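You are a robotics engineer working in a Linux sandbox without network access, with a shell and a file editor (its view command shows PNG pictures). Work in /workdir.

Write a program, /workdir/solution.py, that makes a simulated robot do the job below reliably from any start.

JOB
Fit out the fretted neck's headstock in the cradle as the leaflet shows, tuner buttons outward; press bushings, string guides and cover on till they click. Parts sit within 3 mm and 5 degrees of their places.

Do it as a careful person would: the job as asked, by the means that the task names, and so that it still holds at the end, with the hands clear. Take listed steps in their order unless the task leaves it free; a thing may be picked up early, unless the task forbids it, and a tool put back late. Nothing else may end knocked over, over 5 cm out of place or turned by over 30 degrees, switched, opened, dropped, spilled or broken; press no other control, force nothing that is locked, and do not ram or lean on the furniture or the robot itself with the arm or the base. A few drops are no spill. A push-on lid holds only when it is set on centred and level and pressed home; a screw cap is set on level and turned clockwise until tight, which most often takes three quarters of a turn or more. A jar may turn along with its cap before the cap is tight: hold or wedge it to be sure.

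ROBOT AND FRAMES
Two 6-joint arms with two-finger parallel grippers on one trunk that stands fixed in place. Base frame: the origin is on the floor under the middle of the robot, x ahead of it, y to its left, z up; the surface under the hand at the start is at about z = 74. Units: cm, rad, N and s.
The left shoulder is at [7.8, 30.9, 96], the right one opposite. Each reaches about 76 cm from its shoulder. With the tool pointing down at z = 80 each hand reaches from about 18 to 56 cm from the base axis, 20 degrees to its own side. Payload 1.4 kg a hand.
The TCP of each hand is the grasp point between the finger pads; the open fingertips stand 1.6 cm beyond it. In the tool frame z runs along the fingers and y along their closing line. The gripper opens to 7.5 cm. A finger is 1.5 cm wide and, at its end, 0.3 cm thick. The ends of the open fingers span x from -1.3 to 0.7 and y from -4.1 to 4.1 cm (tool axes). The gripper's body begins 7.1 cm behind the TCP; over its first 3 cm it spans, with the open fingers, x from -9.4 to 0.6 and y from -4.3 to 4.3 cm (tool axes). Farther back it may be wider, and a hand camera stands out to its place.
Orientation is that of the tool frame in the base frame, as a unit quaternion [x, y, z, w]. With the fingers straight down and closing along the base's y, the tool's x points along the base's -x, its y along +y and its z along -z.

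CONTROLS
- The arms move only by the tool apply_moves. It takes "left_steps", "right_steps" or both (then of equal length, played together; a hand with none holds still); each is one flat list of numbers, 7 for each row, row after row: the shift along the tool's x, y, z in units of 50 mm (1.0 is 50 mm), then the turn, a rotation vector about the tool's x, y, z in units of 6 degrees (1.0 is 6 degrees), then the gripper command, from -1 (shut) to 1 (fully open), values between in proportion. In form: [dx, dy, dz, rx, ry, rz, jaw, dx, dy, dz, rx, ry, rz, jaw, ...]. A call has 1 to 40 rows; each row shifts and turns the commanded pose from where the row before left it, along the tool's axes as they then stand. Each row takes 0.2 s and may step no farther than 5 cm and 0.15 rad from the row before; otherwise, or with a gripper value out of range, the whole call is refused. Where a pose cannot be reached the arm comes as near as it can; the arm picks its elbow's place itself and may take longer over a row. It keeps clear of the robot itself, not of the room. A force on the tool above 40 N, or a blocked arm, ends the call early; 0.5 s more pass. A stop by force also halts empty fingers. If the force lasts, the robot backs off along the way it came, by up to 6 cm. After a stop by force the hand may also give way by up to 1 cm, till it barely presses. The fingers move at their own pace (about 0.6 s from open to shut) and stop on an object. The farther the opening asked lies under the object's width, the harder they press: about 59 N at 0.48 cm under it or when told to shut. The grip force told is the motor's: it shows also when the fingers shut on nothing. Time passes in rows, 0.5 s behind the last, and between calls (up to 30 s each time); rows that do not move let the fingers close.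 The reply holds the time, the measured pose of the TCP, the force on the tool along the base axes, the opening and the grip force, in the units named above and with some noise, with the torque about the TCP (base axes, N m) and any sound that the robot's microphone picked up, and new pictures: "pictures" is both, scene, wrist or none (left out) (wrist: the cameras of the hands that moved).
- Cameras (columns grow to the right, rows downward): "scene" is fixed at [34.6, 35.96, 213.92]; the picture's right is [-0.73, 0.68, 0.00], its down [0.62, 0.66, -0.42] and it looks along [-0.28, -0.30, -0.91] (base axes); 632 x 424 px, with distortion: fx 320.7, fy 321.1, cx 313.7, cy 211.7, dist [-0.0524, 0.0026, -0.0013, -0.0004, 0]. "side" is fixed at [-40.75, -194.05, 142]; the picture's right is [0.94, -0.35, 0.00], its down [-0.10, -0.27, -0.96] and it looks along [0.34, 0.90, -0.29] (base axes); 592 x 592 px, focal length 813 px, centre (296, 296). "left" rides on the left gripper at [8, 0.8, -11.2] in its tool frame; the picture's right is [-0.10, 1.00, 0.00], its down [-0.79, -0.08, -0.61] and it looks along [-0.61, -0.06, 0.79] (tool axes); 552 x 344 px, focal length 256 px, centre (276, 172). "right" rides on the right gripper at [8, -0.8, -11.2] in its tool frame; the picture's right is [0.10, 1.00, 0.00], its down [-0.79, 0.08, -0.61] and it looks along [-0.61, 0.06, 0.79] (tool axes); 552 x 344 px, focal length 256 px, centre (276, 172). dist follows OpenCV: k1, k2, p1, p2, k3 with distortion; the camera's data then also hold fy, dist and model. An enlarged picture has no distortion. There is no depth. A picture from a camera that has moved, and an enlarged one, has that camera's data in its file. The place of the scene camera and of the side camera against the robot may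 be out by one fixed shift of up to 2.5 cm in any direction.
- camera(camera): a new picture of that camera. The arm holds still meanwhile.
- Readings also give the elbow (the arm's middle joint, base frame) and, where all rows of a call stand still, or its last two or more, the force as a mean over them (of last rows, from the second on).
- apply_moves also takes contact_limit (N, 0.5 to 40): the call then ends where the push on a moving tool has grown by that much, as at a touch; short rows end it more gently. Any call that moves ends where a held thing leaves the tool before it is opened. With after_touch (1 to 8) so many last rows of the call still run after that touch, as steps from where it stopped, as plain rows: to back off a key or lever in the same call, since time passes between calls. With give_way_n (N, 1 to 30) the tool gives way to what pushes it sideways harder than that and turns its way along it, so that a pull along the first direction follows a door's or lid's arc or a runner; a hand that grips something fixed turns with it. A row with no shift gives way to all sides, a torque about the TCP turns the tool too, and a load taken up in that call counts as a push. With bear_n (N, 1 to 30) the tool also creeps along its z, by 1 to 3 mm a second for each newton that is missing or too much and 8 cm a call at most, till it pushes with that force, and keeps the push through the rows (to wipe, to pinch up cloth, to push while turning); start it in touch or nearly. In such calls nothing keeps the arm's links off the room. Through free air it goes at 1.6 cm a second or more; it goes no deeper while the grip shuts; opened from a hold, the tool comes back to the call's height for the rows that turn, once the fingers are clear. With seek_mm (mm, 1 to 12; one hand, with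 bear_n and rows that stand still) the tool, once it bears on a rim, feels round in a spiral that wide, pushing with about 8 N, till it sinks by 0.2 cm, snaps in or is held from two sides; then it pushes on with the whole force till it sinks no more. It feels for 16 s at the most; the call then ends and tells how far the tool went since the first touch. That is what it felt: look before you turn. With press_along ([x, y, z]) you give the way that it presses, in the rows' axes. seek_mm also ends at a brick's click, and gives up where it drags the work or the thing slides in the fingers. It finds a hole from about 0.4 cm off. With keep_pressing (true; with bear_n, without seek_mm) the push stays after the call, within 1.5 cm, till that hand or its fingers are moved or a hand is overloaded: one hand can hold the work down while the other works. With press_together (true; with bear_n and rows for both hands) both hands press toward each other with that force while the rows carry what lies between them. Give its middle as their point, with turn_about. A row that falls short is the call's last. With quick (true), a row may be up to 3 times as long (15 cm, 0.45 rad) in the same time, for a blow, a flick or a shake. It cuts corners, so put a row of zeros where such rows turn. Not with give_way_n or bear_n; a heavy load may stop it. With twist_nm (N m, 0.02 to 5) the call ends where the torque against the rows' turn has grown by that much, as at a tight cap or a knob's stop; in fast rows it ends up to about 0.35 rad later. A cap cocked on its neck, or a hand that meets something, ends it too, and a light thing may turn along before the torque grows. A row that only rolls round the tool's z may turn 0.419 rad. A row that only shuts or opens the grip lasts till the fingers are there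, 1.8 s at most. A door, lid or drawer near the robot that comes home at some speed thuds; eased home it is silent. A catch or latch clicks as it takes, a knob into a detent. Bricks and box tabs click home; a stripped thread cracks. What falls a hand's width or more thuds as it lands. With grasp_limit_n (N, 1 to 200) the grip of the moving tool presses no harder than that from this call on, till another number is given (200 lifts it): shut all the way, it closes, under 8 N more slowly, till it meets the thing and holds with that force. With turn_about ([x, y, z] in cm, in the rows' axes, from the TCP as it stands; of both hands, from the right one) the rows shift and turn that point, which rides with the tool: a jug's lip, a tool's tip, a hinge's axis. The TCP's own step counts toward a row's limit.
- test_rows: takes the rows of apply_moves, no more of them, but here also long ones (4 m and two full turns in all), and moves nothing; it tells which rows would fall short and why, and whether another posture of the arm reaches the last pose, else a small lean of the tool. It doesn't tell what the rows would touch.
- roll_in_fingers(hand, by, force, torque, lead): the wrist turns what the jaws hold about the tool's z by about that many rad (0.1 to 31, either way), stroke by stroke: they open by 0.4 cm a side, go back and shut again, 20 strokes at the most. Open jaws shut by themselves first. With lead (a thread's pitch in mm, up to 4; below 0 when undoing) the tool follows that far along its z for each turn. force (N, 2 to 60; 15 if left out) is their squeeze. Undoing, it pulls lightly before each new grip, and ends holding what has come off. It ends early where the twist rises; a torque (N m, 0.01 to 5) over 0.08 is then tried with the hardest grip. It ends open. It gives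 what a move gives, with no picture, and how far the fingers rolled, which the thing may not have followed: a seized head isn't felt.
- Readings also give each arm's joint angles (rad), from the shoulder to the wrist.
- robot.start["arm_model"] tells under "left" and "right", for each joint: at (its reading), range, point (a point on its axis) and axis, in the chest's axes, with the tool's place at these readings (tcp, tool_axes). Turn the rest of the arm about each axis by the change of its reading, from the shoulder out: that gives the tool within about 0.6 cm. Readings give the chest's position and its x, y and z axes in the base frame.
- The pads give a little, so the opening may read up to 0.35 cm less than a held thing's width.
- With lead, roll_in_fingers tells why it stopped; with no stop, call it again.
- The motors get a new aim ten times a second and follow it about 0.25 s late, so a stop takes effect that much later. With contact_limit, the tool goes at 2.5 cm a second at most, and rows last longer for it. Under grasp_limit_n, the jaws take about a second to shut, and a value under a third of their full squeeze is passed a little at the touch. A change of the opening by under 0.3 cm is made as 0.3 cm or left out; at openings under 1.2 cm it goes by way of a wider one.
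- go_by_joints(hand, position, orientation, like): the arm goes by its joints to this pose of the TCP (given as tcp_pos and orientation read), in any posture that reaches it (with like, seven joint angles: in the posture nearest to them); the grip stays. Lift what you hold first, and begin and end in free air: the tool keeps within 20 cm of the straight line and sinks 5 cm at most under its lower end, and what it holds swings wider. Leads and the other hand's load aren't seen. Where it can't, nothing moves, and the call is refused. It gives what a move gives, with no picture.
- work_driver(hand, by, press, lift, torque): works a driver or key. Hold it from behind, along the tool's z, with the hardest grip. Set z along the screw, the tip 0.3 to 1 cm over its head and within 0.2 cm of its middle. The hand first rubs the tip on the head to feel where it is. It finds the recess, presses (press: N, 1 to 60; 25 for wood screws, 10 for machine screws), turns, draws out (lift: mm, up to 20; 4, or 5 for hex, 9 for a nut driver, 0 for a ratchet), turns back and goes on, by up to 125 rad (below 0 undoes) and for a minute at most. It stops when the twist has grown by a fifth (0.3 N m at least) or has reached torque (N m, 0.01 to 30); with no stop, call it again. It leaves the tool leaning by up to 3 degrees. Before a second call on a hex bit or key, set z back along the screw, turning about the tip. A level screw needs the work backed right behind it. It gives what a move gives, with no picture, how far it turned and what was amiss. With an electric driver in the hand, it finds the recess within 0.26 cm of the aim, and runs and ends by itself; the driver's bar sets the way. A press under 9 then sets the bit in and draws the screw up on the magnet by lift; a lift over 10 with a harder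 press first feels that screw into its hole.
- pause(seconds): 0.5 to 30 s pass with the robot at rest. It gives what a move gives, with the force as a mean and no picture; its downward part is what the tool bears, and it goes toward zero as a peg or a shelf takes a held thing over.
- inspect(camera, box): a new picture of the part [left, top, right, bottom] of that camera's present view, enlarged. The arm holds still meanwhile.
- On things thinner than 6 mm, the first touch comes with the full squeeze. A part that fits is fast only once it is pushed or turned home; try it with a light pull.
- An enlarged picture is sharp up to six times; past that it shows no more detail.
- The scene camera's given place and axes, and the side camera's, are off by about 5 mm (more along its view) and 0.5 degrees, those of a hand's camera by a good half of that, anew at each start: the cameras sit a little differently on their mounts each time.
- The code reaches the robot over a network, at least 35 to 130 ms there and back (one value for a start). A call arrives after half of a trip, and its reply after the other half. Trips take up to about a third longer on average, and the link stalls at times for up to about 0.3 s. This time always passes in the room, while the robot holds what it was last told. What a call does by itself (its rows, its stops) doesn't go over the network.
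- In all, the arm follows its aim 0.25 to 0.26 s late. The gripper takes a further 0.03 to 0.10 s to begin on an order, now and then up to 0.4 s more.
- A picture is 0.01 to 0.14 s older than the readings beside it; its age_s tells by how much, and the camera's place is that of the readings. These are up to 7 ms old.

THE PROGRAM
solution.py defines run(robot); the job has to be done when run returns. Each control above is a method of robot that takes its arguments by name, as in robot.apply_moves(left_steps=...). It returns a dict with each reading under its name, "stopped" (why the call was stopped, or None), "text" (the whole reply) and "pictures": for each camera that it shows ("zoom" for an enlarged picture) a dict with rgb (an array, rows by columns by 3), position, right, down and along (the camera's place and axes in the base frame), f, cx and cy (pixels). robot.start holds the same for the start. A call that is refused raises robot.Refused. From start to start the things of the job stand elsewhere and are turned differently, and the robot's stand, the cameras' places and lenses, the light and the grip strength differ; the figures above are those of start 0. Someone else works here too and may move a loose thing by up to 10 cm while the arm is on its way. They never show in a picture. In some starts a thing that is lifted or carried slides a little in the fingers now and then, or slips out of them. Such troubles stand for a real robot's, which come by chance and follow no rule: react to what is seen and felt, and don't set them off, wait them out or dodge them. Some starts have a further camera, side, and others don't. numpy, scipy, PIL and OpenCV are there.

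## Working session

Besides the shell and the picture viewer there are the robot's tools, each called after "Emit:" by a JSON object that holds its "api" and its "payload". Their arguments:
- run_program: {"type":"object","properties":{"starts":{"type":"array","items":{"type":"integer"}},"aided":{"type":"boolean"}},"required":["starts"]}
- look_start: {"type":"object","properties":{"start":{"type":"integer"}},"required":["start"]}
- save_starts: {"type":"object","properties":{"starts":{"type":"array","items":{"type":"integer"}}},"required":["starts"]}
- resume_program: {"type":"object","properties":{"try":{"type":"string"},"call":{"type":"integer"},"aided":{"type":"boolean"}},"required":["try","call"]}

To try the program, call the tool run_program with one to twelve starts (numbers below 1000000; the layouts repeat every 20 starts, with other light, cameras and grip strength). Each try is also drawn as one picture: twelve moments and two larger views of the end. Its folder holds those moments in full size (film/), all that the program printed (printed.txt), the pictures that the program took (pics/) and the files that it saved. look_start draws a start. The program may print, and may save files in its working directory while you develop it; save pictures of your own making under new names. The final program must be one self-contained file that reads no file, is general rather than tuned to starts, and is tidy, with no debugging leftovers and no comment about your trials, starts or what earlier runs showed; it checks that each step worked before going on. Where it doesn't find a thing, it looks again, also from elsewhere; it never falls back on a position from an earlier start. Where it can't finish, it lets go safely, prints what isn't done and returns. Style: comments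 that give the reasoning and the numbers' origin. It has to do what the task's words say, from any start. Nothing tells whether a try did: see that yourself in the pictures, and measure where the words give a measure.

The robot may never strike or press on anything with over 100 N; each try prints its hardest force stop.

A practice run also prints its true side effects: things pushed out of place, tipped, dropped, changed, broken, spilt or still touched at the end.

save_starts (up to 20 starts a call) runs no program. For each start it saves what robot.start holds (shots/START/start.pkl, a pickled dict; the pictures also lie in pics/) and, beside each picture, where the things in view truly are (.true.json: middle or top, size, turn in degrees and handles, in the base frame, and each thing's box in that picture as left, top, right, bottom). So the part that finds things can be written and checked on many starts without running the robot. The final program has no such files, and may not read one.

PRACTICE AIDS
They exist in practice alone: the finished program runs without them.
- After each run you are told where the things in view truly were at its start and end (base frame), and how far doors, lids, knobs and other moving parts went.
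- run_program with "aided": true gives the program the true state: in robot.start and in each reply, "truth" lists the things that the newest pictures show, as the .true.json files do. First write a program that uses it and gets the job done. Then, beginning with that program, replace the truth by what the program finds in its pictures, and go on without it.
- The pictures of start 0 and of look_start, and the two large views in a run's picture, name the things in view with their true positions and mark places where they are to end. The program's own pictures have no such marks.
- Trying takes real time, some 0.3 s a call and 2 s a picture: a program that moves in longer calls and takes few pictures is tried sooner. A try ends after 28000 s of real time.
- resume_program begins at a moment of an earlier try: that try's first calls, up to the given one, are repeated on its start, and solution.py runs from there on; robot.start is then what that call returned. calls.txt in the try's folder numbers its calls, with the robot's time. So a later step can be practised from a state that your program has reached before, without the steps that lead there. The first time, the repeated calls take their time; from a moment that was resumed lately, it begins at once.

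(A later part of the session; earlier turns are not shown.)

```bash
cd /workdir && wc -l src/*.py
```

```text
   115 src/1_maths.py
   281 src/2_shapes.py
   247 src/3_vision.py
   367 src/4_arm.py
   416 src/5_scene.py
   157 src/6_evidence.py
   214 src/7_survey.py
   235 src/8_plan.py
   225 src/9a_hands.py
   176 src/9b_job.py
  2433 total
```

```bash
cd /workdir && cat src/1_maths.py src/4_arm.py
```

```text
"""Fit out a guitar headstock: machine heads, neck, bushings, string guides, cover and nut.

The fits leave about half a millimetre, while the arms' readings are out by a centimetre.  So the
program keeps a model of the bench, fits it to the edges in the hand cameras' pictures, and learns
the arms' errors along with the places of the things in one Kalman filter.  One hand works; the
other watches from the side, which gives the depth that a single camera lacks.

Units are cm, rad and N.  Poses are 4 x 4 matrices; a twist is (shift, rotation vector).
"""
import collections
import contextlib
import functools
import itertools
import re

import cv2
import numpy as np
from scipy.spatial import ConvexHull, cKDTree
from scipy.spatial.transform import Rotation

DEG = np.pi / 180
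X, Y, UP = np.eye(3)
norm = np.linalg.norm


class Setback(Exception):
    """A step did not work; it can be tried again after a fresh look, at the given place if there is one."""

    def __init__(self, reason, place=None):
        super().__init__(reason)
        self.place = place


class Halt(Exception):
    """An arm has met something, or has lost its load."""


# ------------------------------------------------------------------------------------ poses

def rot(vector):
    return cv2.Rodrigues(np.asarray(vector, float))[0]


def unrot(R):
    return cv2.Rodrigues(R)[0].ravel()


def pose(R, p):
    T = np.eye(4)
    T[:3, :3], T[:3, 3] = R, p
    return T


def at(x, y, z, yaw=0.0):
    return pose(rot([0, 0, yaw]), [x, y, z])


def twist(x):
    return pose(rot(x[3:]), x[:3])


def untwist(T):
    return np.concatenate([T[:3, 3], unrot(T[:3, :3])])


def inv(T):
    return pose(T[:3, :3].T, -T[:3, :3].T @ T[:3, 3])


def difference(A, B):
    """Shift and turn from A to B, along the axes of the frame they are given in."""
    return np.r_[B[:3, 3] - A[:3, 3], unrot(B[:3, :3] @ A[:3, :3].T)]


def apply(T, points):
    return np.asarray(points, float) @ T[:3, :3].T + T[:3, 3]


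def raised(T, height):
    return pose(T[:3, :3], T[:3, 3] + height * UP)


def adjoint(T):
    """Matrix that carries a twist from the frame T into T's parent frame."""
    x, y, z = T[:3, 3]
    A = np.zeros((6, 6))
    A[:3, :3] = A[3:, 3:] = T[:3, :3]
    A[:3, 3:] = np.array([[0, -z, y], [z, 0, -x], [-y, x, 0]]) @ T[:3, :3]
    return A


def unit(v):
    return v / max(norm(v), 1e-9)


def angle(a, b):
    return np.arccos(np.clip(unit(a) @ unit(b), -1, 1))


def bearing(v):
    return np.arctan2(v[1], v[0])


def swing(a, b):
    """Shortest rotation that takes direction a to direction b."""
    axis = np.cross(a, b)
    if norm(axis) < 1e-6:
        axis = np.cross(a, [1, 0, 0] if abs(unit(a)[0]) < 0.9 else [0, 1, 0])
    return rot(unit(axis) * angle(a, b))


def tool_axes(yaw, pitch):
    """Fingers down, leaning by pitch toward the heading yaw; the camera trails behind them."""
    return rot([0, 0, yaw]) @ rot([0, -pitch, 0]) @ np.diag([-1.0, 1.0, -1.0])


# ------------------------------------------------------------------------------------- arms

class Kinematics:
    """One arm's geometry, restated at a posture with the fingers straight down."""

    MOVING = [0, 1, 3, 4, 5, 6]                       # the third reading belongs to no joint
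    NEUTRAL = np.array([0, 0, 90, 90, 90, 0]) * DEG

    def __init__(self, model, chest):
        take = lambda key: np.array(model[key], float)[self.MOVING]
        self.zero, self.limits, self.points = take('at'), take('range'), take('point') + chest
        self.axes = take('axis') / norm(take('axis'), axis=1)[:, None]
        self.tool = pose(rot(unrot(np.array(model['tool_axes'], float).T.copy())), np.add(model['tcp'], chest))
        self.tool, self.axes, self.points = self.chain(self.NEUTRAL)
        self.zero = self.NEUTRAL
        # The last two axes meet in the wrist point; links in the arm's plane are complex numbers.
        wrist = np.r_[self.points[5, :2], self.points[4, 2]]
        self.wrist = apply(inv(self.tool), wrist)
        plane = [complex(p[0] - self.points[0, 0], p[2]) for p in (*self.points[1:4], wrist)]
        self.shoulder, self.links = plane[0], np.diff(plane)
        self.signs = np.sign([self.axes[0, 2], self.axes[4, 0], self.axes[5, 2]])

    def chain(self, q):
        """The tool's pose, and each joint's axis and a point on it."""
        R, p, axes, points = np.eye(3), np.zeros(3), [], []
        for axis, point, turned in zip(self.axes, self.points, q - self.zero):
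            axes.append(R @ axis)
            points.append(R @ point + p)
            R = R @ rot(axis * turned)
            p = points[-1] - R @ point
        return pose(R, p) @ self.tool, np.array(axes), np.array(points)

    def forward(self, q):
        return self.chain(q)[0]

    def jacobian(self, q, point):
        """Shift of a point carried by the tool, and the tool's turn, for each joint."""
        _, axes, points = self.chain(q)
        return np.vstack([np.cross(axes, point - points).T, axes.T])

    def solve(self, poses):
        """Joints for many poses at once (elbow up), and how nearly each stretches the arm straight."""
        wrist = poses[:, :3, :3] @ self.wrist + poses[:, :3, 3]
        dx, dy = (wrist[:, :2] - self.points[0, :2]).T
        heading = np.arctan2(dy, dx)
        E = Rotation.from_rotvec(-heading[:, None] * UP).as_matrix() @ poses[:, :3, :3] @ self.tool[:3, :3].T
        lean = np.arctan2(E[:, 0, 2], E[:, 2, 2])
        upper, fore, hand = self.links
        reach = np.hypot(dx, dy) + 1j * wrist[:, 2] - hand * np.exp(-1j * lean) - self.shoulder
        bend = (abs(upper) ** 2 + abs(reach) ** 2 - abs(fore) ** 2) / (2 * abs(upper) * abs(reach))
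        elbow = abs(upper) * np.exp(1j * (np.angle(reach) + np.arccos(np.clip(bend, -1, 1))))
        first, second = np.angle(upper / elbow), np.angle(fore / (reach - elbow))
        turned = np.c_[self.signs[0] * heading, first, second - first, lean - second,
                       self.signs[1] * np.arcsin(np.clip(-E[:, 1, 2], -1, 1)),
                       self.signs[2] * np.arctan2(E[:, 1, 0], E[:, 1, 1])]
        return self.NEUTRAL + turned, abs(reach) / (abs(upper) + abs(fore))

    def refine(self, T, q):
        for _ in range(3):
            now = self.forward(q)
            J = self.jacobian(q, now[:3, 3])
            q = q + np.linalg.solve(J.T @ J + 1e-6 * np.eye(6), J.T @ difference(now, T))
        return q


class Arm:
    """Moves one soft arm, and knows where its hand truly is as well as the filter does."""

    OPEN = 7.5
    STIFFNESS = np.array([75, 75, 75, 20, 10, 10]) * 100.0        # N cm per rad, from pressing on a board
    FRICTION = np.array([8, 26, 14, 16, 16, 14]) / 1000           # how far each joint trails its command
    # The readings' errors, six numbers each: a joint's zero; its play, taken up against the friction;
    # its give under weight; its play, taken up by weight; a rest that changes as the joint turns;
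    # then the twists of the camera on its mount and of the arm's foot.
    ZERO, DRAG, SAG, PLAY, REST, MOUNT, FOOT = (slice(i, i + 6) for i in range(0, 42, 6))
    USUAL = np.r_[np.zeros(6), np.array([-0.15, -0.1, -0.05, -0.05, -0.1, -0.05]) * DEG, np.zeros(30)]
    DOUBT = np.r_[np.array([0.8, 1.2, 1.2, 2.5, 2.5, 2.5,
                            0.1, 0.07, 0.07, 0.1, 0.1, 0.1,
                            0, 0.1, 0.15, 0.3, 0.5, 0.5,
                            0, 0, 0, 0.15, 0.2, 0.2,
                            0.08, 0.08, 0.1, 0.15, 0.2, 0.2]) * DEG,
                  [0.2, 0.2, 0.45], [0.35 * DEG] * 3, [0.12] * 3, [0.15 * DEG] * 3]
    # The turn over which a rest is lost.  No weight takes up the first joint's play, so it floats in it.
    MEMORY = np.array([0.008, 0.2, 0.2, 0.2, 0.1, 0.1])

    def __init__(self, robot, side, belief):
        self.robot, self.side, self.belief = robot, side, belief
        start = robot.start
        self.kin = Kinematics(start['arm_model'][side], np.round(start['chest position']))
        self.foot = self.kin.points[0]
        self.errors, self.slot = self.USUAL.copy(), belief.add(self, np.diag(self.DOUBT ** 2))
        self.command = self.read_pose(start)
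        self.aim = self.q = self.kin.refine(self.command, np.array(start[side + '_joint angles'])[self.kin.MOVING])
        picture = start['pictures'][side]
        self.mount = inv(self.command) @ self.camera_pose(picture)
        self.optics = np.array(picture['rgb'].shape[1::-1]), picture['f'], np.array([picture['cx'], picture['cy']])
        self.centre, self.band = np.zeros(6), self.FRICTION      # a joint stays put while its lag is within these
        self.pulse, self.skew = np.full((2, 6), 1.3), np.zeros(6)
        self.opening, self.held, self.clicks, self.lost = self.OPEN, None, 0, False
        self.read(start)

    def read_pose(self, reply):
        return pose(Rotation.from_quat(reply[self.side + '_orientation']).as_matrix(), reply[self.side + '_tcp_pos'])

    @staticmethod
    def camera_pose(picture):
        return pose(rot(unrot(np.c_[picture['right'], picture['down'], picture['along']])), picture['position'])

    def read(self, reply):
        self.reply, self.fresh, self.width = reply, True, reply[self.side + '_width']
        # Joint angles come in ticks of 2 mrad, so they are bent to fit the TCP's pose, which is as
        # good as that in its turn and, at 0.1 mm, much finer in its place.
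        q, told = np.array(reply[self.side + '_joint angles'])[self.kin.MOVING], self.read_pose(reply)
        weight = np.repeat([0.05, 1], 3)
        J = weight[:, None] * self.kin.jacobian(q, told[:3, 3])
        miss = weight * difference(self.kin.forward(q), told)
        self.arrive(q + np.linalg.solve(J.T @ J + np.eye(6), J.T @ miss) + self.skew, 0.02)

    def read_picture(self, picture):
        """A picture tells where its camera was; the readings are shifted to agree with that on average."""
        q = self.kin.refine(self.camera_pose(picture) @ inv(self.mount), self.q)
        self.skew += 0.3 * self.fresh * np.clip(q - self.q, -0.003, 0.003)
        self.fresh = False
        self.arrive(q)

    def arrive(self, q, jolt=0.0):
        """The unexplained rest of each joint's error is forgotten as the joint turns, or by a jolt."""
        keep = np.ones(len(self.errors))
        keep[self.REST] = np.exp(-abs(q - self.q) / self.MEMORY - jolt)
        self.errors *= keep
        self.belief.fade(self.slot, keep, self.DOUBT)
        self.q = q
        self.correct(0)

    def correct(self, change):
        self.errors += change
        self.terms = self.error_terms(self.q, self.aim - self.q)
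        self.true_q = self.q + (self.terms * self.errors[:30].reshape(5, 6)).sum(0)
        self.stand = at(*self.foot) @ twist(self.errors[self.FOOT]) @ at(*-self.foot)
        self.tool = self.stand @ self.kin.forward(self.true_q)
        self.lens = self.mount @ twist(self.errors[self.MOUNT])
        self.camera = self.tool @ self.lens

    def error_terms(self, q, lag):
        """What each kind of joint error is multiplied by.  Weights are rough: only their trend counts."""
        T, axes, points = self.kin.chain(q)
        masses = [(1, 15.0, points[1:3].mean(0)), (2, 10.0, points[2:4].mean(0)), (3, 4.5, points[3:5].mean(0)),
                  (4, 4.0, points[5]), (5, 7.0, apply(T, [-4, 0, -11]))]
        torque = np.zeros(6)
        for last, weight, centre in masses:
            torque[:last + 1] += np.einsum('ij,ij->i', axes, np.cross(centre - points, -weight * UP))[:last + 1] / 100
        return np.array([np.ones(6), np.tanh(2 * (lag - self.centre) / self.FRICTION),
                         torque - [0, 8, 4, 0, 0, 0], np.tanh(torque / 0.05), np.ones(6)])

    @property
    def pose(self):
        return self.tool

    def sensitivity(self, camera=False):
        """Twist of the tool (or the camera) in the base frame for each number in the filter."""
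        J = np.zeros((6, len(self.belief.P)))
        own = J[:, self.slot]
        own[:, :30] = np.tile(self.kin.jacobian(self.true_q, np.zeros(3)), 5) * self.terms.ravel()
        own[:, self.FOOT] = adjoint(at(*self.foot))
        if camera:
            own[:, self.MOUNT] = adjoint(self.camera)
        return J

    def strain(self, poses, margin=0.1):
        """A cost for each tool pose that grows toward the arm's limits; infinite within the margin (rad)."""
        q, stretch = self.kin.solve(inv(self.stand) @ np.reshape(poses, (-1, 4, 4)))
        q = q - self.errors[self.ZERO]
        room = np.minimum(q - self.kin.limits[:, 0], self.kin.limits[:, 1] - q).min(1)
        cost = 3 * np.clip(0.35 - room, 0, 1) + 15 * np.clip(stretch - 0.9, 0, 1)
        cost += 0.5 * (q[:, 4] - np.pi / 2) ** 2 + 0.1 * q[:, 5] ** 2
        return np.where((room > margin) & (stretch < 0.99 - 0.15 * margin), cost, np.inf).reshape(np.shape(poses)[:-2])

    def joints_for(self, T):
        """The readings at which the hand is truly at this pose."""
        T = inv(self.stand) @ T
        q = self.kin.refine(T, self.kin.solve(T[None])[0][0])
        return q - (self.error_terms(q, self.centre) * self.errors[:30].reshape(5, 6)).sum(0)

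    def rows(self, aims):
        """Rows that lead the commanded pose through these joint angles, within a row's limits."""
        rows, steps, command, last = [], [], self.command, self.aim
        for aim in aims:
            whole = untwist(inv(command) @ self.kin.forward(aim))
            count = 1 + int(max(norm(whole[:3]) / 4.2, norm(whole[3:]) / 0.125))
            for between in np.linspace(last, aim, count + 1)[1:]:
                T = self.kin.forward(between)
                x = untwist(inv(command) @ T)
                rows.append([*(x[:3] / 5), *(x[3:] / (6 * DEG)), 2 * self.opening / self.OPEN - 1])
                steps.append((between, T))
                command = T
            last = aim
        return np.array(rows), steps

    def allows(self, aims):
        """Whether the robot finds these rows in reach and clear of itself."""
        rows = self.rows(aims)[0]
        if len(rows) > 40:
            return True
        return 'fall short' not in self.robot.test_rows(**{self.side + '_steps': rows.ravel().tolist()})['text']

    def rejoin(self):
        """Takes the measured pose for the commanded one; after a row that fell short, a move to it makes that true."""
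        side, reply = self.side, self.reply
        self.command = self.read_pose(reply)
        self.aim = self.kin.refine(self.command, self.q)
        if self.lost:
            with contextlib.suppress(self.robot.Refused):
                self.read(self.robot.go_by_joints(hand=side, position=reply[side + '_tcp_pos'],
                                                  orientation=reply[side + '_orientation'], like=reply[side + '_joint angles']))
                self.lost = False

    def send(self, aims, **options):
        if self.lost:
            self.rejoin()
        rows, steps = self.rows(aims)
        for i in range(0, len(rows), 40):
            reply = self.robot.apply_moves(**{self.side + '_steps': rows[i:i + 40].ravel().tolist()}, pictures='none', **options)
            self.aim, self.command = steps[i:i + 40][-1]
            self.clicks += len(re.findall('heard:.*(?:snap|click)', reply['text']))
            self.read(reply)
            if reply['stopped'] or 'out of reach' in reply['text']:
                self.lost = 'measured one' not in (reply['stopped'] or '')
                self.rejoin()
                raise Halt(f"the {self.side} arm: {reply['stopped']}") if reply['stopped'] else Setback(f'the {self.side} arm fell short')

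    def effort(self, q, force, point):
        """How far the command must lead each joint to push with this force at a point in the tool's frame."""
        return self.kin.jacobian(q, apply(self.kin.forward(q), point))[:3].T @ force / self.STIFFNESS

    def bias(self, q):
        """The lead that bears a held thing's weight."""
        if self.held is None or not self.held.kind.weight:
            return np.zeros(6)
        return self.effort(q, self.held.kind.weight * UP, apply(self.held.T, self.held.kind.balance))

    def follow(self, path, pace=1.0, free=True):
        """Takes the joints along a path, easing in and out, each led by its friction.

        It ends with the command amid the friction band, so that nothing creeps on.  A move through free
        air also shows how large the friction is at present."""
        path = np.vstack([self.q, path])
        poses = [self.kin.forward(q) for q in path]
        moves = [untwist(inv(a) @ b) for a, b in zip(poses, poses[1:])]
        length = np.r_[0, np.cumsum([max(norm(x[:3]) / 4, norm(x[3:]) / 0.11, 1e-6) for x in moves])]
        count = int(1.6 * length[-1] / pace) + 4
        along = length[-1] * (1 - np.cos(np.pi * np.arange(1, count + 1) / count)) / 2
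        stops = np.array([np.interp(along, length, joint) for joint in path.T]).T
        way, run, anchor, aims = np.zeros(6), np.zeros(6), self.q, []
        for i, q in enumerate(stops):
            coming = stops[min(i + 2, count - 1)] - anchor
            new = np.where(abs(coming) > 0.002, np.sign(coming), way)
            run = np.where(new == way, run, 0) + abs(q - anchor) * (abs(coming) > 0.002)
            way, anchor = new, np.where(abs(coming) > 0.002, q, anchor)
            aims.append(q + self.bias(q) + self.centre + way * self.band)
        load = self.bias(path[-1])
        self.send(aims + [aims[-1], aims[-1], path[-1] + load + self.centre])
        if free:
            lag = aims[-1] - load - self.q
            if (abs(lag - self.centre) > 3 * self.FRICTION + 0.03).any():
                raise Halt(f'something holds the {self.side} arm back')
            surplus = np.clip(lag - self.centre - way * self.band, -0.02, 0.02) * (run > 0.012)
            self.band = np.clip(self.band + 0.25 * way * surplus, 0.6 * self.FRICTION, 1.7 * self.FRICTION)
            self.centre = np.clip(self.centre + 0.25 * surplus, -self.FRICTION, self.FRICTION)

    def straight(self, start, end):
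        """Poses on a straight line, turning as the joints would, which keeps within their ranges."""
        x = untwist(inv(start) @ end)
        count = 2 + int(max(norm(x[:3]) / 2.5, norm(x[3:]) / 0.15))
        a, b = self.kin.solve(inv(self.stand) @ np.array([start, end]))[0]
        poses = [pose((self.stand @ self.kin.forward(q))[:3, :3], p)
                 for q, p in zip(np.linspace(a, b, count), np.linspace(start[:3, 3], end[:3, 3], count))]
        return poses[1:-1] + [end]

    def move(self, T, pace=1.0, within=0.3, free=True):
        """Goes straight to a true pose, and makes up what the friction left over."""
        self.follow([self.joints_for(P) for P in self.straight(self.tool, T)], pace, free)
        for _ in range(3 if free else 0):
            miss = untwist(inv(T) @ self.tool)
            if norm(miss[:3]) + 5 * norm(miss[3:]) < within:
                break
            self.follow([self.joints_for(T)])

    def motion(self, points):
        """How points in the tool's frame move for each joint's turn (n x 3 x 6)."""
        return np.array([self.kin.jacobian(self.true_q, point)[:3] for point in apply(self.tool, points)])

    def correction(self, T, points):
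        """Turns of the shoulder and the wrist that best bring these points to where they are with the tool at T."""
        J = self.motion(points).reshape(-1, 6) * [0, 1, 0, 1, 1, 1]
        miss = (apply(T, points) - apply(self.tool, points)).ravel()
        return np.linalg.solve(J.T @ J + 0.1 * np.eye(6), J.T @ miss)

    def toward(self, T):
        return self.joints_for(T) - self.joints_for(self.tool)

    def creep(self, wanted, points, within):
        """Makes the small turns that wanted() gives, till the points are within that many cm.  Returns whether it moved.

        A joint that is led steadily jumps by some 6 mrad; a command that passes its friction for a single
        row moves it by less.  How far it must pass is learned for each joint and direction."""
        motion = self.motion(points)
        for count in range(8):
            left, before = wanted(), self.q
            if norm(motion @ left, axis=1).mean() < within * (0.7 if count else 1):
                return count > 0
            shares = norm(motion * left, axis=1).mean(0)
            active = shares >= min(0.5 * within, shares.max())
            each = (left > 0).astype(int), np.arange(6)
            rest = self.q + self.bias(self.q) + self.centre
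            self.send([rest + active * np.sign(left) * (self.pulse[each] * self.band + 1.5 * np.minimum(abs(left), 0.015)), rest])
            done = (self.q - before) / np.where(active, left, 1)
            self.pulse[each] += active * np.select([done < 0.3, done < 0.6, done > 1.3], [0.15, 0.05, -0.2], 0)
            self.pulse = np.clip(self.pulse, 0.6, 3.5)
        return True

    def push(self, change, force, point, wiggle=0.0):
        """Turns the joints by this much, bearing down with up to that force if something resists.

        If it still resists, the wrist can circle by a few mrad (wiggle) to find the way in."""
        goal = self.q + change
        moving = np.sign(change) * (abs(change) > 0.001)
        edge = self.bias(goal) + self.centre + moving * self.band
        lead = self.effort(goal, -force * UP, point)
        arrived = lambda: (goal - self.q) @ change < 0.2 * change @ change
        self.send(np.linspace(self.q, goal, 5)[[1, 2, 3, 4, 4]] + edge)
        for share in (0.3, 0.6, 1.0):
            if not arrived():
                self.send([goal + edge + share * lead] * 2)
        if wiggle and not arrived():
            middle = np.where([0, 0, 0, 1, 1, 0], self.q + self.bias(goal) + self.centre + lead, self.aim)
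            phases = np.arange(1, 29) * 2 * np.pi / 7
            self.send([middle + (self.band + wiggle * np.sin(a / 8)) * [0, 0, 0, np.cos(a), np.sin(a), 0] for a in phases] + [middle])
        self.relax()

    def bear(self, force, point):
        """Presses straight down with a point of the tool that rests on something."""
        lead = self.effort(self.q, -force * UP, point)
        end = self.q + self.centre + lead + np.clip(lead, -self.FRICTION, self.FRICTION)
        self.send(np.linspace(self.aim, end, 4)[[1, 2, 3, 3]])
        self.arrive(self.q, jolt=0.3)

    def relax(self):
        """Brings the command back amid the friction band, where no joint is driven."""
        end = self.q + self.bias(self.q) + self.centre
        self.send(np.linspace(self.aim, end, 3 + int(abs(end - self.aim).max() / 0.06))[1:])

    def grip(self, opening, **options):
        self.opening = float(np.clip(opening, 0, self.OPEN))
        self.send([self.aim] * 3, **options)

    def fingers(self, T=None, width=None):
        T, width = self.tool if T is None else T, self.width if width is None else width
        return [(FINGERS[side], T @ at(0, side * width / 2, 0)) for side in (-1, 1)]

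    def balls(self, T):
        """Centres and radii of balls that cover the arm and the hand when the tool is at T."""
        _, axes, points = self.kin.chain(self.kin.solve((inv(self.stand) @ T)[None])[0][0])
        arm = [points[2], *np.linspace(points[2], points[3], 5)[1:], points[4] + 1.5 * self.kin.signs[1] * axes[4], points[5]]
        hand = apply(T, [(-0.5, 0, -0.5), (-2, 0, -5), (-6.5, 0, -8), (-2, 0, -9), (2, 0, -12), (8, 0, -12)])
        return np.vstack([arm, hand]), np.array([5, 4, 4, 4, 4.2, 4.2, 4, 2.5 + self.width / 3, 5, 5.5, 5.5, 2.5, 3])
```

```bash
cd /workdir && cat src/9a_hands.py src/9b_job.py
```

```text
# --------------------------------------------------------------------------------- handling

def slip(part, shift, turn):
    """Covariance for a held part that has slid between the pads, which keep it from moving across them."""
    hold = part.hold
    spin = scatter(np.eye(4), hold.point, np.r_[0, 0, 0, turn * hold.rounded])
    turn = turn * min(1, 5 / part.shape.radius)
    return scatter(part.T, hold.point, [shift, shift / 5, shift, turn / 3, turn, turn / 3]) + spin


def rise(part, T):
    """How far a part's top stands above the fingertips when the tool is at T."""
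    return apply(part.pose, part.shape.corners)[:, 2].max() - apply(T, tip_corner(T))[2]


class Hands:
    """Takes parts up, sets them down, and fits and presses them under the eyes of both cameras."""

    def __init__(self, scene, survey, planner):
        self.scene, self.survey, self.planner = scene, survey, planner

    # --- taking and leaving

    def pick(self, way):
        scene, arm, part, hold = self.scene, way.arm, way.part, way.hold

        def target():
            yaws = closings(part.pose, hold)
            if not len(yaws):
                raise Setback(f'the {part.kind.name} lies otherwise than it seemed')
            return grasp(part.kind, part.pose, hold, yaws[np.cos(yaws - way.yaw).argmax()], way.pitch)
        arm.grip(way.opening)
        scene.travel(arm, raised(target(), rise(part, target()) + 3))
        self.survey.confirm(arm, part, closely=True)
        arm.move(raised(target(), rise(part, target()) + 0.4), within=0.2)
        self.survey.confirm(arm, part)
        arm.move(target(), free=False)
        for _ in range(3):
            self.survey.confirm(arm, part)
            pads = apply(inv(target()) @ part.pose, [hold.point])
            miss = (apply(target(), pads) - apply(arm.tool, pads))[0]
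            if abs(miss[2]) < 0.07 and norm(miss[:2]) < 0.13:
                break
            arm.creep(lambda: arm.correction(target(), pads), pads, 0.08)
        if part is scene.neck and part.pose[2, 3] < BENCH_Z + 0.3:
            scene.berth = part.pose
        arm.grip(0)
        if not (0.1 if hold.rough else hold.width - 0.55) < arm.width < hold.width + 0.35:
            arm.grip(way.opening)
            raise Setback(f'the fingers missed the {part.kind.name}', part.place)
        # The pads have centred the part and squared it up.
        T = inv(arm.tool) @ part.pose
        axis, onto = (T[:3, 2], [1, 0, 1]) if hold.axis is None else (T[:3, :3] @ hold.axis, [0, 1, 0])
        R = swing(axis, axis * onto) @ T[:3, :3]
        T = inv(canonical(part.kind, hold, inv(pose(R, apply(T, hold.point) * [1, 0, 1] - R @ hold.point))))
        part.hold, arm.held = hold, part
        part.put(T, np.zeros((6, 6)), arm)
        part.loosen(slip(part, 0.15, 5 * DEG))
        arm.move(raised(arm.tool, 1.5), pace=0.5, free=False)
        if not hold.rough:
            self.check_held(arm)

    def check_held(self, arm, view=None):
        """Measures how the part sits in the fingers, allowing for it to have slid there."""
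        scene, part = self.scene, arm.held
        if view is None and part is scene.neck:
            view = scene.watching(scene.other(arm), apply(part.pose, UP), 10)
        view = view or scene.picture(arm, part.place, part.shape.radius + 1)
        for shift, turn in ((0.015, 0.4 * DEG), (0.15, 5 * DEG), (0.4, 15 * DEG)):
            part.loosen(slip(part, shift, turn))
            if scene.measure(view, part) is not False:
                return
        raise Setback(f'the {part.kind.name} is not in the fingers as it was', part.place)

    def let_go(self, arm, base=None):
        """Opens the fingers just enough, and lifts them clear of the part."""
        part, arm.held = arm.held, None
        T = inv(base.pose) @ part.pose if base else part.pose
        part.put(T, doubt(T, np.zeros(3), 0.1, 0.15, *[4 * DEG / max(part.shape.radius, 2)] * 2), base)
        arm.grip(arm.width + 0.8)
        arm.move(raised(arm.tool, rise(part, arm.tool) + 1.5), pace=0.7, free=False)

    def put_down(self, arm, P):
        """Sets the held part on the bench at P."""
        part = arm.held
        self.scene.travel(arm, raised(P, 2.0) @ inv(part.T), within=0.3)
        with contextlib.suppress(Setback):            # however it sits in the fingers, it has to be set down
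            self.check_held(arm)
        arm.move(raised(P, 0.35) @ inv(part.T), pace=0.5, within=0.2)
        arm.push(arm.toward(raised(arm.tool, P[2, 3] - part.pose[2, 3] - 0.25)), 0.5, apply(part.T, part.kind.balance))
        P = pose(P[:3, :3], np.r_[part.pose[:2, 3], P[2, 3]])
        self.let_go(arm)
        part.put(P, doubt(P, part.kind.balance, 0.3, 0.04, 2 * DEG, 5 * DEG))

    # --- fitting

    def watch(self, worker, marks):
        """Brings the other hand's camera to where it sees these points from a new side."""
        scene, point = self.scene, marks.mean(0)
        arm = scene.other(worker)
        poses, costs = scene.viewpoints(arm, point, (25, 30, 36, 43), range(-25, 66, 10))
        poses, costs = np.concatenate([poses, [arm.tool]]), np.r_[0.5 * costs + 1, 0 if scene.in_sight(arm, point) else np.inf]
        eyes = (poses @ arm.lens)[:, :3, 3]
        distance = norm(point - eyes, axis=1)
        rays = (point - eyes) / distance[:, None]
        parallax = np.arccos(abs(rays @ unit(point - worker.camera[:3, 3])))
        costs += 6 * np.maximum(60 * DEG - parallax, 0) + 3 * abs(np.arccos(-rays[:, 2]) - 55 * DEG) + 0.08 * distance
        screens = worker.fingers() + [(HAND_BODY, worker.tool), (ROOM, scene.cradle.T)]
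        screens += [(t.shape, t.pose) for t in scene.parts if t is not worker.held and 1 < norm((t.place - point)[:2]) < 9]
        for mark in marks:
            hidden = np.zeros(len(eyes), bool)
            for shape, T in screens:
                local, eye = apply(inv(T), eyes), apply(inv(T), mark)
                for solid in shape.solids:
                    hidden |= solid.hides(local, eye, -0.05)
            costs += 6 * hidden / len(marks)
        scene.go_best([(arm, poses, costs)], make_way=False)

    def view_seat(self, arm, worker, seat, part):
        """A picture of a part and its seat, in which the base and the parts already on it have been measured."""
        scene = self.scene
        middle, radius = (apply(seat.pose, seat.travel * UP) + apply(part.pose, UP)) / 2, max(2.6, part.shape.radius + 0.5)
        if part is scene.neck:
            middle, radius = (part.place, 12) if arm is worker else (middle, 6.5)
        view = scene.picture(arm, middle, radius)
        if scene.measure(view, seat.base) is False:
            arm.arrive(arm.q, jolt=1.0)
            scene.measure(view, seat.base)
        for other in scene.parts:
            if other is not part and other.holder and norm((other.place - middle)[:2]) < radius - 1:
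                scene.measure(view, other)
        return view

    def observe(self, worker, seat):
        """Both cameras measure the held part against its seat."""
        scene, part = self.scene, worker.held
        part.loosen(slip(part, 0.04, 2 * DEG))
        for arm in (worker, scene.other(worker)):
            view = self.view_seat(arm, worker, seat, part)
            if arm is worker or part is scene.neck:
                self.check_held(worker, view)
            else:
                scene.measure(view, part)

    def aim(self, arm, target, marks, within, look):
        """Lines the tool up so that the shoulder alone, turning on, takes it to target().

        The joints stick and slip by millimetres; with one joint moving, that can't put the tool off sideways."""
        def wanted():
            change = arm.correction(target(), marks())
            slope = -arm.motion(marks())[:, 2, 1].mean()
            change[1] -= np.clip(change[1], 0.1 / slope, 0.7 / slope)
            return change
        for attempt in range(5):
            look()
            if not arm.creep(wanted, marks(), within * (1 + 0.25 * attempt)):
                return

    def insert(self, arm, seat, goal):
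        """Brings the held part into its seat and lets it go; goal is its pose on the seat's base."""
        scene, part = self.scene, arm.held
        marks = lambda: apply(part.T, seat.marks)
        above = lambda height: raised(seat.base.pose @ goal, height) @ inv(part.T)
        depth = lambda: seat.travel - seat.miss(part)[1]

        def push(change, force, wiggle):
            arm.push(change, force, marks().mean(0), wiggle)
            self.observe(arm, seat)
        scene.travel(arm, above(seat.travel + 1.3), within=0.4)
        self.watch(arm, apply(part.pose, ring(min(part.shape.radius, 3) / 2, 0.3, sides=8)))
        self.observe(arm, seat)
        clicks = arm.clicks
        for attempt in range(4):
            arm.move(above(seat.travel + 0.35), pace=0.5, within=0.2)
            self.aim(arm, lambda: above(seat.travel - 0.03), marks, seat.within, lambda: self.observe(arm, seat))
            for wiggle in (0, 0.008, 0.016):
                if depth() < 0.15:
                    push(arm.correction(above(seat.travel - 0.3), marks()) * [0, 1, 0, 0, 0, 0], 2.0, wiggle)
            if depth() >= 0.15:
                break
            arm.move(raised(arm.tool, 0.7), pace=0.5, free=False)
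        else:
            raise Setback(f'the {part.kind.name} did not go in')
        wiggle = 0.0
        while depth() < seat.entry - 0.06 and wiggle < (0.02 if depth() > seat.entry - 0.25 else 0.045):
            before = depth()
            push(arm.toward(above(max(seat.travel - before - 0.9, -0.1))), 4.0, min(wiggle, 0.024))
            wiggle += 0.008 * (depth() < before + 0.1)
        if depth() < seat.entry - 0.25:
            raise Setback(f'the {part.kind.name} stuck on its way in')
        seat.part, seat.clicked, seat.presses = part, arm.clicks > clicks, 0
        self.let_go(arm, seat.base)

    def press(self, seat, favourite):
        """Bears down on a part that stands in its seat, harder and harder, till it clicks.  Returns the arm."""
        scene, part = self.scene, seat.part
        top = part.shape.corners[:, 2].max() * UP
        opening = 2 * POST_RADIUS + 0.25 if part.kind is BUSHING else 0.0          # astride the post
        arm, R = self.planner.pressing(part, apply(seat.pose, top), opening, favourite)
        corner, clicks = tip_corner(R), arm.clicks
        above = lambda height: pose(R, apply(part.pose, top) + height * UP - R @ corner)
        post = max(seat.travel - seat.miss(part)[1] - top[2], 0.0)
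        arm.grip(opening)
        scene.travel(arm, above(post + 1.2), within=0.4)
        self.watch(arm, apply(part.pose, ring(0.6, top[2] - 0.3, sides=8)))

        def look():
            scene.measure(scene.picture(arm, apply(arm.tool, corner), 2.6), Fingers(arm))
            scene.measure(self.view_seat(arm, arm, seat, part), part)
        for eye in scene.arms:
            scene.measure(self.view_seat(eye, arm, seat, part), part)
        arm.move(above(post + 0.35), pace=0.5, within=0.2)
        self.aim(arm, lambda: above(post), lambda: [corner], 0.06, look)
        arm.push(arm.correction(above(post - 0.2), [corner]) * [0, 1, 0, 0, 0, 0], 1.0, corner)
        arm.push(arm.toward(raised(arm.tool, apply(part.pose, top)[2] - apply(arm.tool, corner)[2] - 0.3)), 2.0, corner)
        with contextlib.suppress(Halt):               # at some 30 N the robot counts the arm as blocked
            for force in (8, 14, 19, 24, 28, 32):
                if arm.clicks == clicks:
                    arm.bear(force, corner)
        arm.relax()
        seat.clicked, seat.presses = arm.clicks > clicks, seat.presses + 1
        arm.move(raised(arm.tool, 3), pace=0.7, free=False)
        return arm


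# ---------------------------------------------------------------------------------- the job

class Job:
    """The leaflet's steps, in its order."""

    MOVES, PATIENCE = 200, 12                         # a smooth job takes some 40 moves; setbacks in a row before giving up

    def __init__(self, robot):
        self.scene = Scene(robot)
        self.survey, self.planner = Survey(self.scene), Planner(self.scene)
        self.hands = Hands(self.scene, self.survey, self.planner)
        self.seats, self.worker = [], self.scene.arms[0]

    def prepare(self):
        scene, survey = self.scene, self.survey
        survey.find_fixtures()
        survey.calibrate()
        survey.search(lambda: False)
        cradle, neck = scene.cradle, scene.neck
        pocket, posts = PLATE_TOP - BOARD_TOP, POST_TOP - TUNER_HEIGHT
        corners = oblong(span(0, TUNER_HALF), span(0, TUNER_HALF), 0)[:, :2]
        # A machine head's button points along its y, so that the far row is turned by half a turn.
        self.seats = [Seat(TUNER, cradle, at(x, y, BOARD_TOP, np.pi * (y < 0)), pocket, pocket, corners, 0.05) for x, y in POSTS]
        self.seats.append(Seat(NECK, cradle, at(0, 0, BOARD_TOP + TUNER_HEIGHT), posts, posts - 0.1, POSTS + [(SADDLE_FRONT, 0)], 0.07))
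        self.seats += [Seat(BUSHING, neck, at(x, y, HEAD_TOP - SLEEVE_TOP), posts - HEAD_TOP + SLEEVE_TOP, 1.0, clicks=True)
                       for x, y in POSTS]
        self.seats += [Seat(GUIDE, neck, at(GUIDE_X, y, HEAD_TOP - PIN_TOP), PIN_TOP, 0.45, clicks=True) for y in span(0, GUIDE_Y)]
        self.seats.append(Seat(COVER, neck, at(RECESS_X, 0, HEAD_TOP - TAB_TOP), TAB_TOP, 0.3,
                               [(x, 0) for x in span(0, TAB_HALF_X)], clicks=True))
        slot = FRETBOARD_TOP - SLOT_FLOOR
        self.seats.append(Seat(NUT, neck, at(SLOT_X, 0, SLOT_FLOOR), slot, slot, [(0, y) for y in span(0, NUT_HALF_Y)]))

    def loose(self, kind):
        return [thing for thing in self.scene.things if thing.kind is kind and thing.holder is None]

    def work(self):
        """Goes on with the first step that is not done, and looks each step over before the next."""
        step, trouble, setbacks = None, None, 0
        for _ in range(self.MOVES):
            left = [seat for seat in self.seats if not seat.done]
            kind = left[0].kind if left else None
            try:
                if trouble:
                    self.recover(getattr(trouble, 'place', None), kind)
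                elif not self.seats:
                    self.prepare()
                elif step and step is not kind:
                    self.review(step)
                    step = None
                elif left:
                    step = kind
                    self.advance(kind, [seat for seat in left if seat.kind is kind])
                else:
                    return
                trouble = None
                if sum(not seat.done for seat in self.seats) < len(left):
                    setbacks = 0
            except (Setback, Halt, self.scene.robot.Refused) as setback:
                print('Setback:', setback)
                trouble, setbacks = setback, setbacks + 1
                if setbacks > self.PATIENCE:
                    return
            self.planner.whim = float(setbacks)

    def advance(self, kind, seats):
        """One move: presses a part that waits for it, or brings a part to its seat or a step nearer."""
        hands, planner = self.hands, self.planner
        for seat in seats:
            if seat.part:
                self.worker = hands.press(seat, self.worker)
                return self.check(seat)
        if not self.survey.search(lambda: self.loose(kind)):
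            raise Setback(f'no {kind.name} is to be seen')
        way = planner.plan(self.loose(kind), seats)
        arm = self.worker = way.arm
        hands.pick(way)
        seat, goal = way.goal
        if seat is None:
            return hands.put_down(arm, goal)
        goals, poses = planner.seat_goals(seats)
        seat, goal = goals[planner.placing(arm, poses)]
        hands.insert(arm, seat, goal)
        self.check(seat)

    def check(self, seat):
        """Looks with both cameras, from where they are, at a part that has just been left in its seat."""
        self.judge(seat, [self.hands.view_seat(arm, self.worker, seat, seat.part) for arm in self.scene.arms])
        if not seat.part:
            raise Setback(f'the {seat.kind.name} is not in its seat', seat.pose[:3, 3])

    def judge(self, seat, views):
        """Decides whether a seat is done, holds a part that waits to be pressed, or is empty."""
        scene = self.scene
        part = seat.part or scene.add(seat.kind, seat.pose, np.zeros((6, 6)))
        seen = self.survey.sound(seat, part, views) > 1.3 * seat.kind.support
        sideways, height, tilt, _ = seat.miss(part)
        # A click proves a push fit.  If none was heard, a part that three hard pushes leave flush counts as home.
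        seat.done = seat.clicked or seen and seat.holds(part) and (not seat.clicks or seat.presses >= 3)
        waits = seen and seat.clicks and seat.presses < 4 and sideways < 0.25 and height < seat.travel - 0.1 and tilt < 15 * DEG
        seat.part = part if seat.done or waits else None
        if seat.part is None:
            if seen:
                part.put(part.pose, doubt(part.pose, np.zeros(3), 0.3, 0.1, *[4 * DEG / max(part.shape.radius, 2)] * 2))
            else:
                scene.lose(part)

    def review(self, kind):
        """Looks afresh, from two sides, at the seats of one kind that no click has proved."""
        scene = self.scene
        seats = [seat for seat in self.seats if seat.kind is kind and not seat.clicked and (seat.part or kind is not NECK)]
        if not seats:
            return
        views, middle = [], apply(seats[0].base.pose, np.mean([seat.T[:3, 3] for seat in seats], 0) + UP)
        sights = [(middle, 7.5, 40, -50), (middle, 7.5, 40, 50)]
        if kind is NECK:
            sights[0] = apply(scene.neck.pose, [SADDLE_FRONT - 2, 0, 1.5]), 7.5, 50, 0
        for point, radius, slope, heading in sights:
            views.append(scene.look_at(point, radius, scene.free_arms, 28, slope * DEG, heading * DEG))
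            scene.measure(views[-1], seats[0].base)
        for seat in seats:
            # A loose part that lies over a seat would pass for one that is in it.
            if seat.part or all(norm((part.pose - seat.pose)[:2, 3]) > 1 for part in self.loose(kind)):
                self.judge(seat, views)

    def free_hands(self):
        """Lifts the hands off the work and sets down what they hold.  Returns the place of a part that fell, if any."""
        scene, place = self.scene, None
        for arm in scene.arms:
            arm.relax()
            if arm.held and arm.width < 0.1:
                place = arm.held.place
                scene.lose(arm.held)
                arm.held = None
            if arm.tool[2, 3] < BENCH_Z + 9:
                arm.move(raised(arm.tool, 3), pace=0.5, free=False)
            if arm.held:
                stops = self.planner.stopovers(arm.held).reshape(-1, 4, 4)
                self.hands.put_down(arm, stops[self.planner.placing(arm, stops)])
        return place

    def recover(self, place, kind):
        """Frees the hands and brings what is known up to date: the large things, the seats, the place where something was amiss."""
        scene, places = self.scene, [place, self.free_hands()]
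        if not self.seats:
            return
        for thing in self.loose(NECK) + self.loose(BLOCK):
            self.survey.follow_up(thing)
        for step in {kind, TUNER if kind is NECK and scene.neck.pose[2, 3] < BENCH_Z + 1 else kind}:
            self.review(step)
        for place in places:
            if place is not None:
                self.survey.scan(scene.look_at(np.r_[place[:2], BENCH_Z + 1], 12, scene.arms, 34, 20 * DEG))

    def leave(self):
        """Lets go of everything, swings both arms away, and says what is not done."""
        failures = Setback, Halt, self.scene.robot.Refused
        with contextlib.suppress(*failures):
            self.free_hands()
        for arm in self.scene.arms:
            with contextlib.suppress(*failures):
                self.scene.park(arm)
        left = collections.Counter(seat.kind.name for seat in self.seats if not seat.done)
        if not self.seats:
            print('Not done: the cradle and the neck were not found.')
        elif left:
            print('Not done:', ', '.join(f'{count} x {name}' for name, count in left.items()))
        else:
            print('All parts are fitted.')


def run(robot):
    job = Job(robot)
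    job.work()
    job.leave()
```

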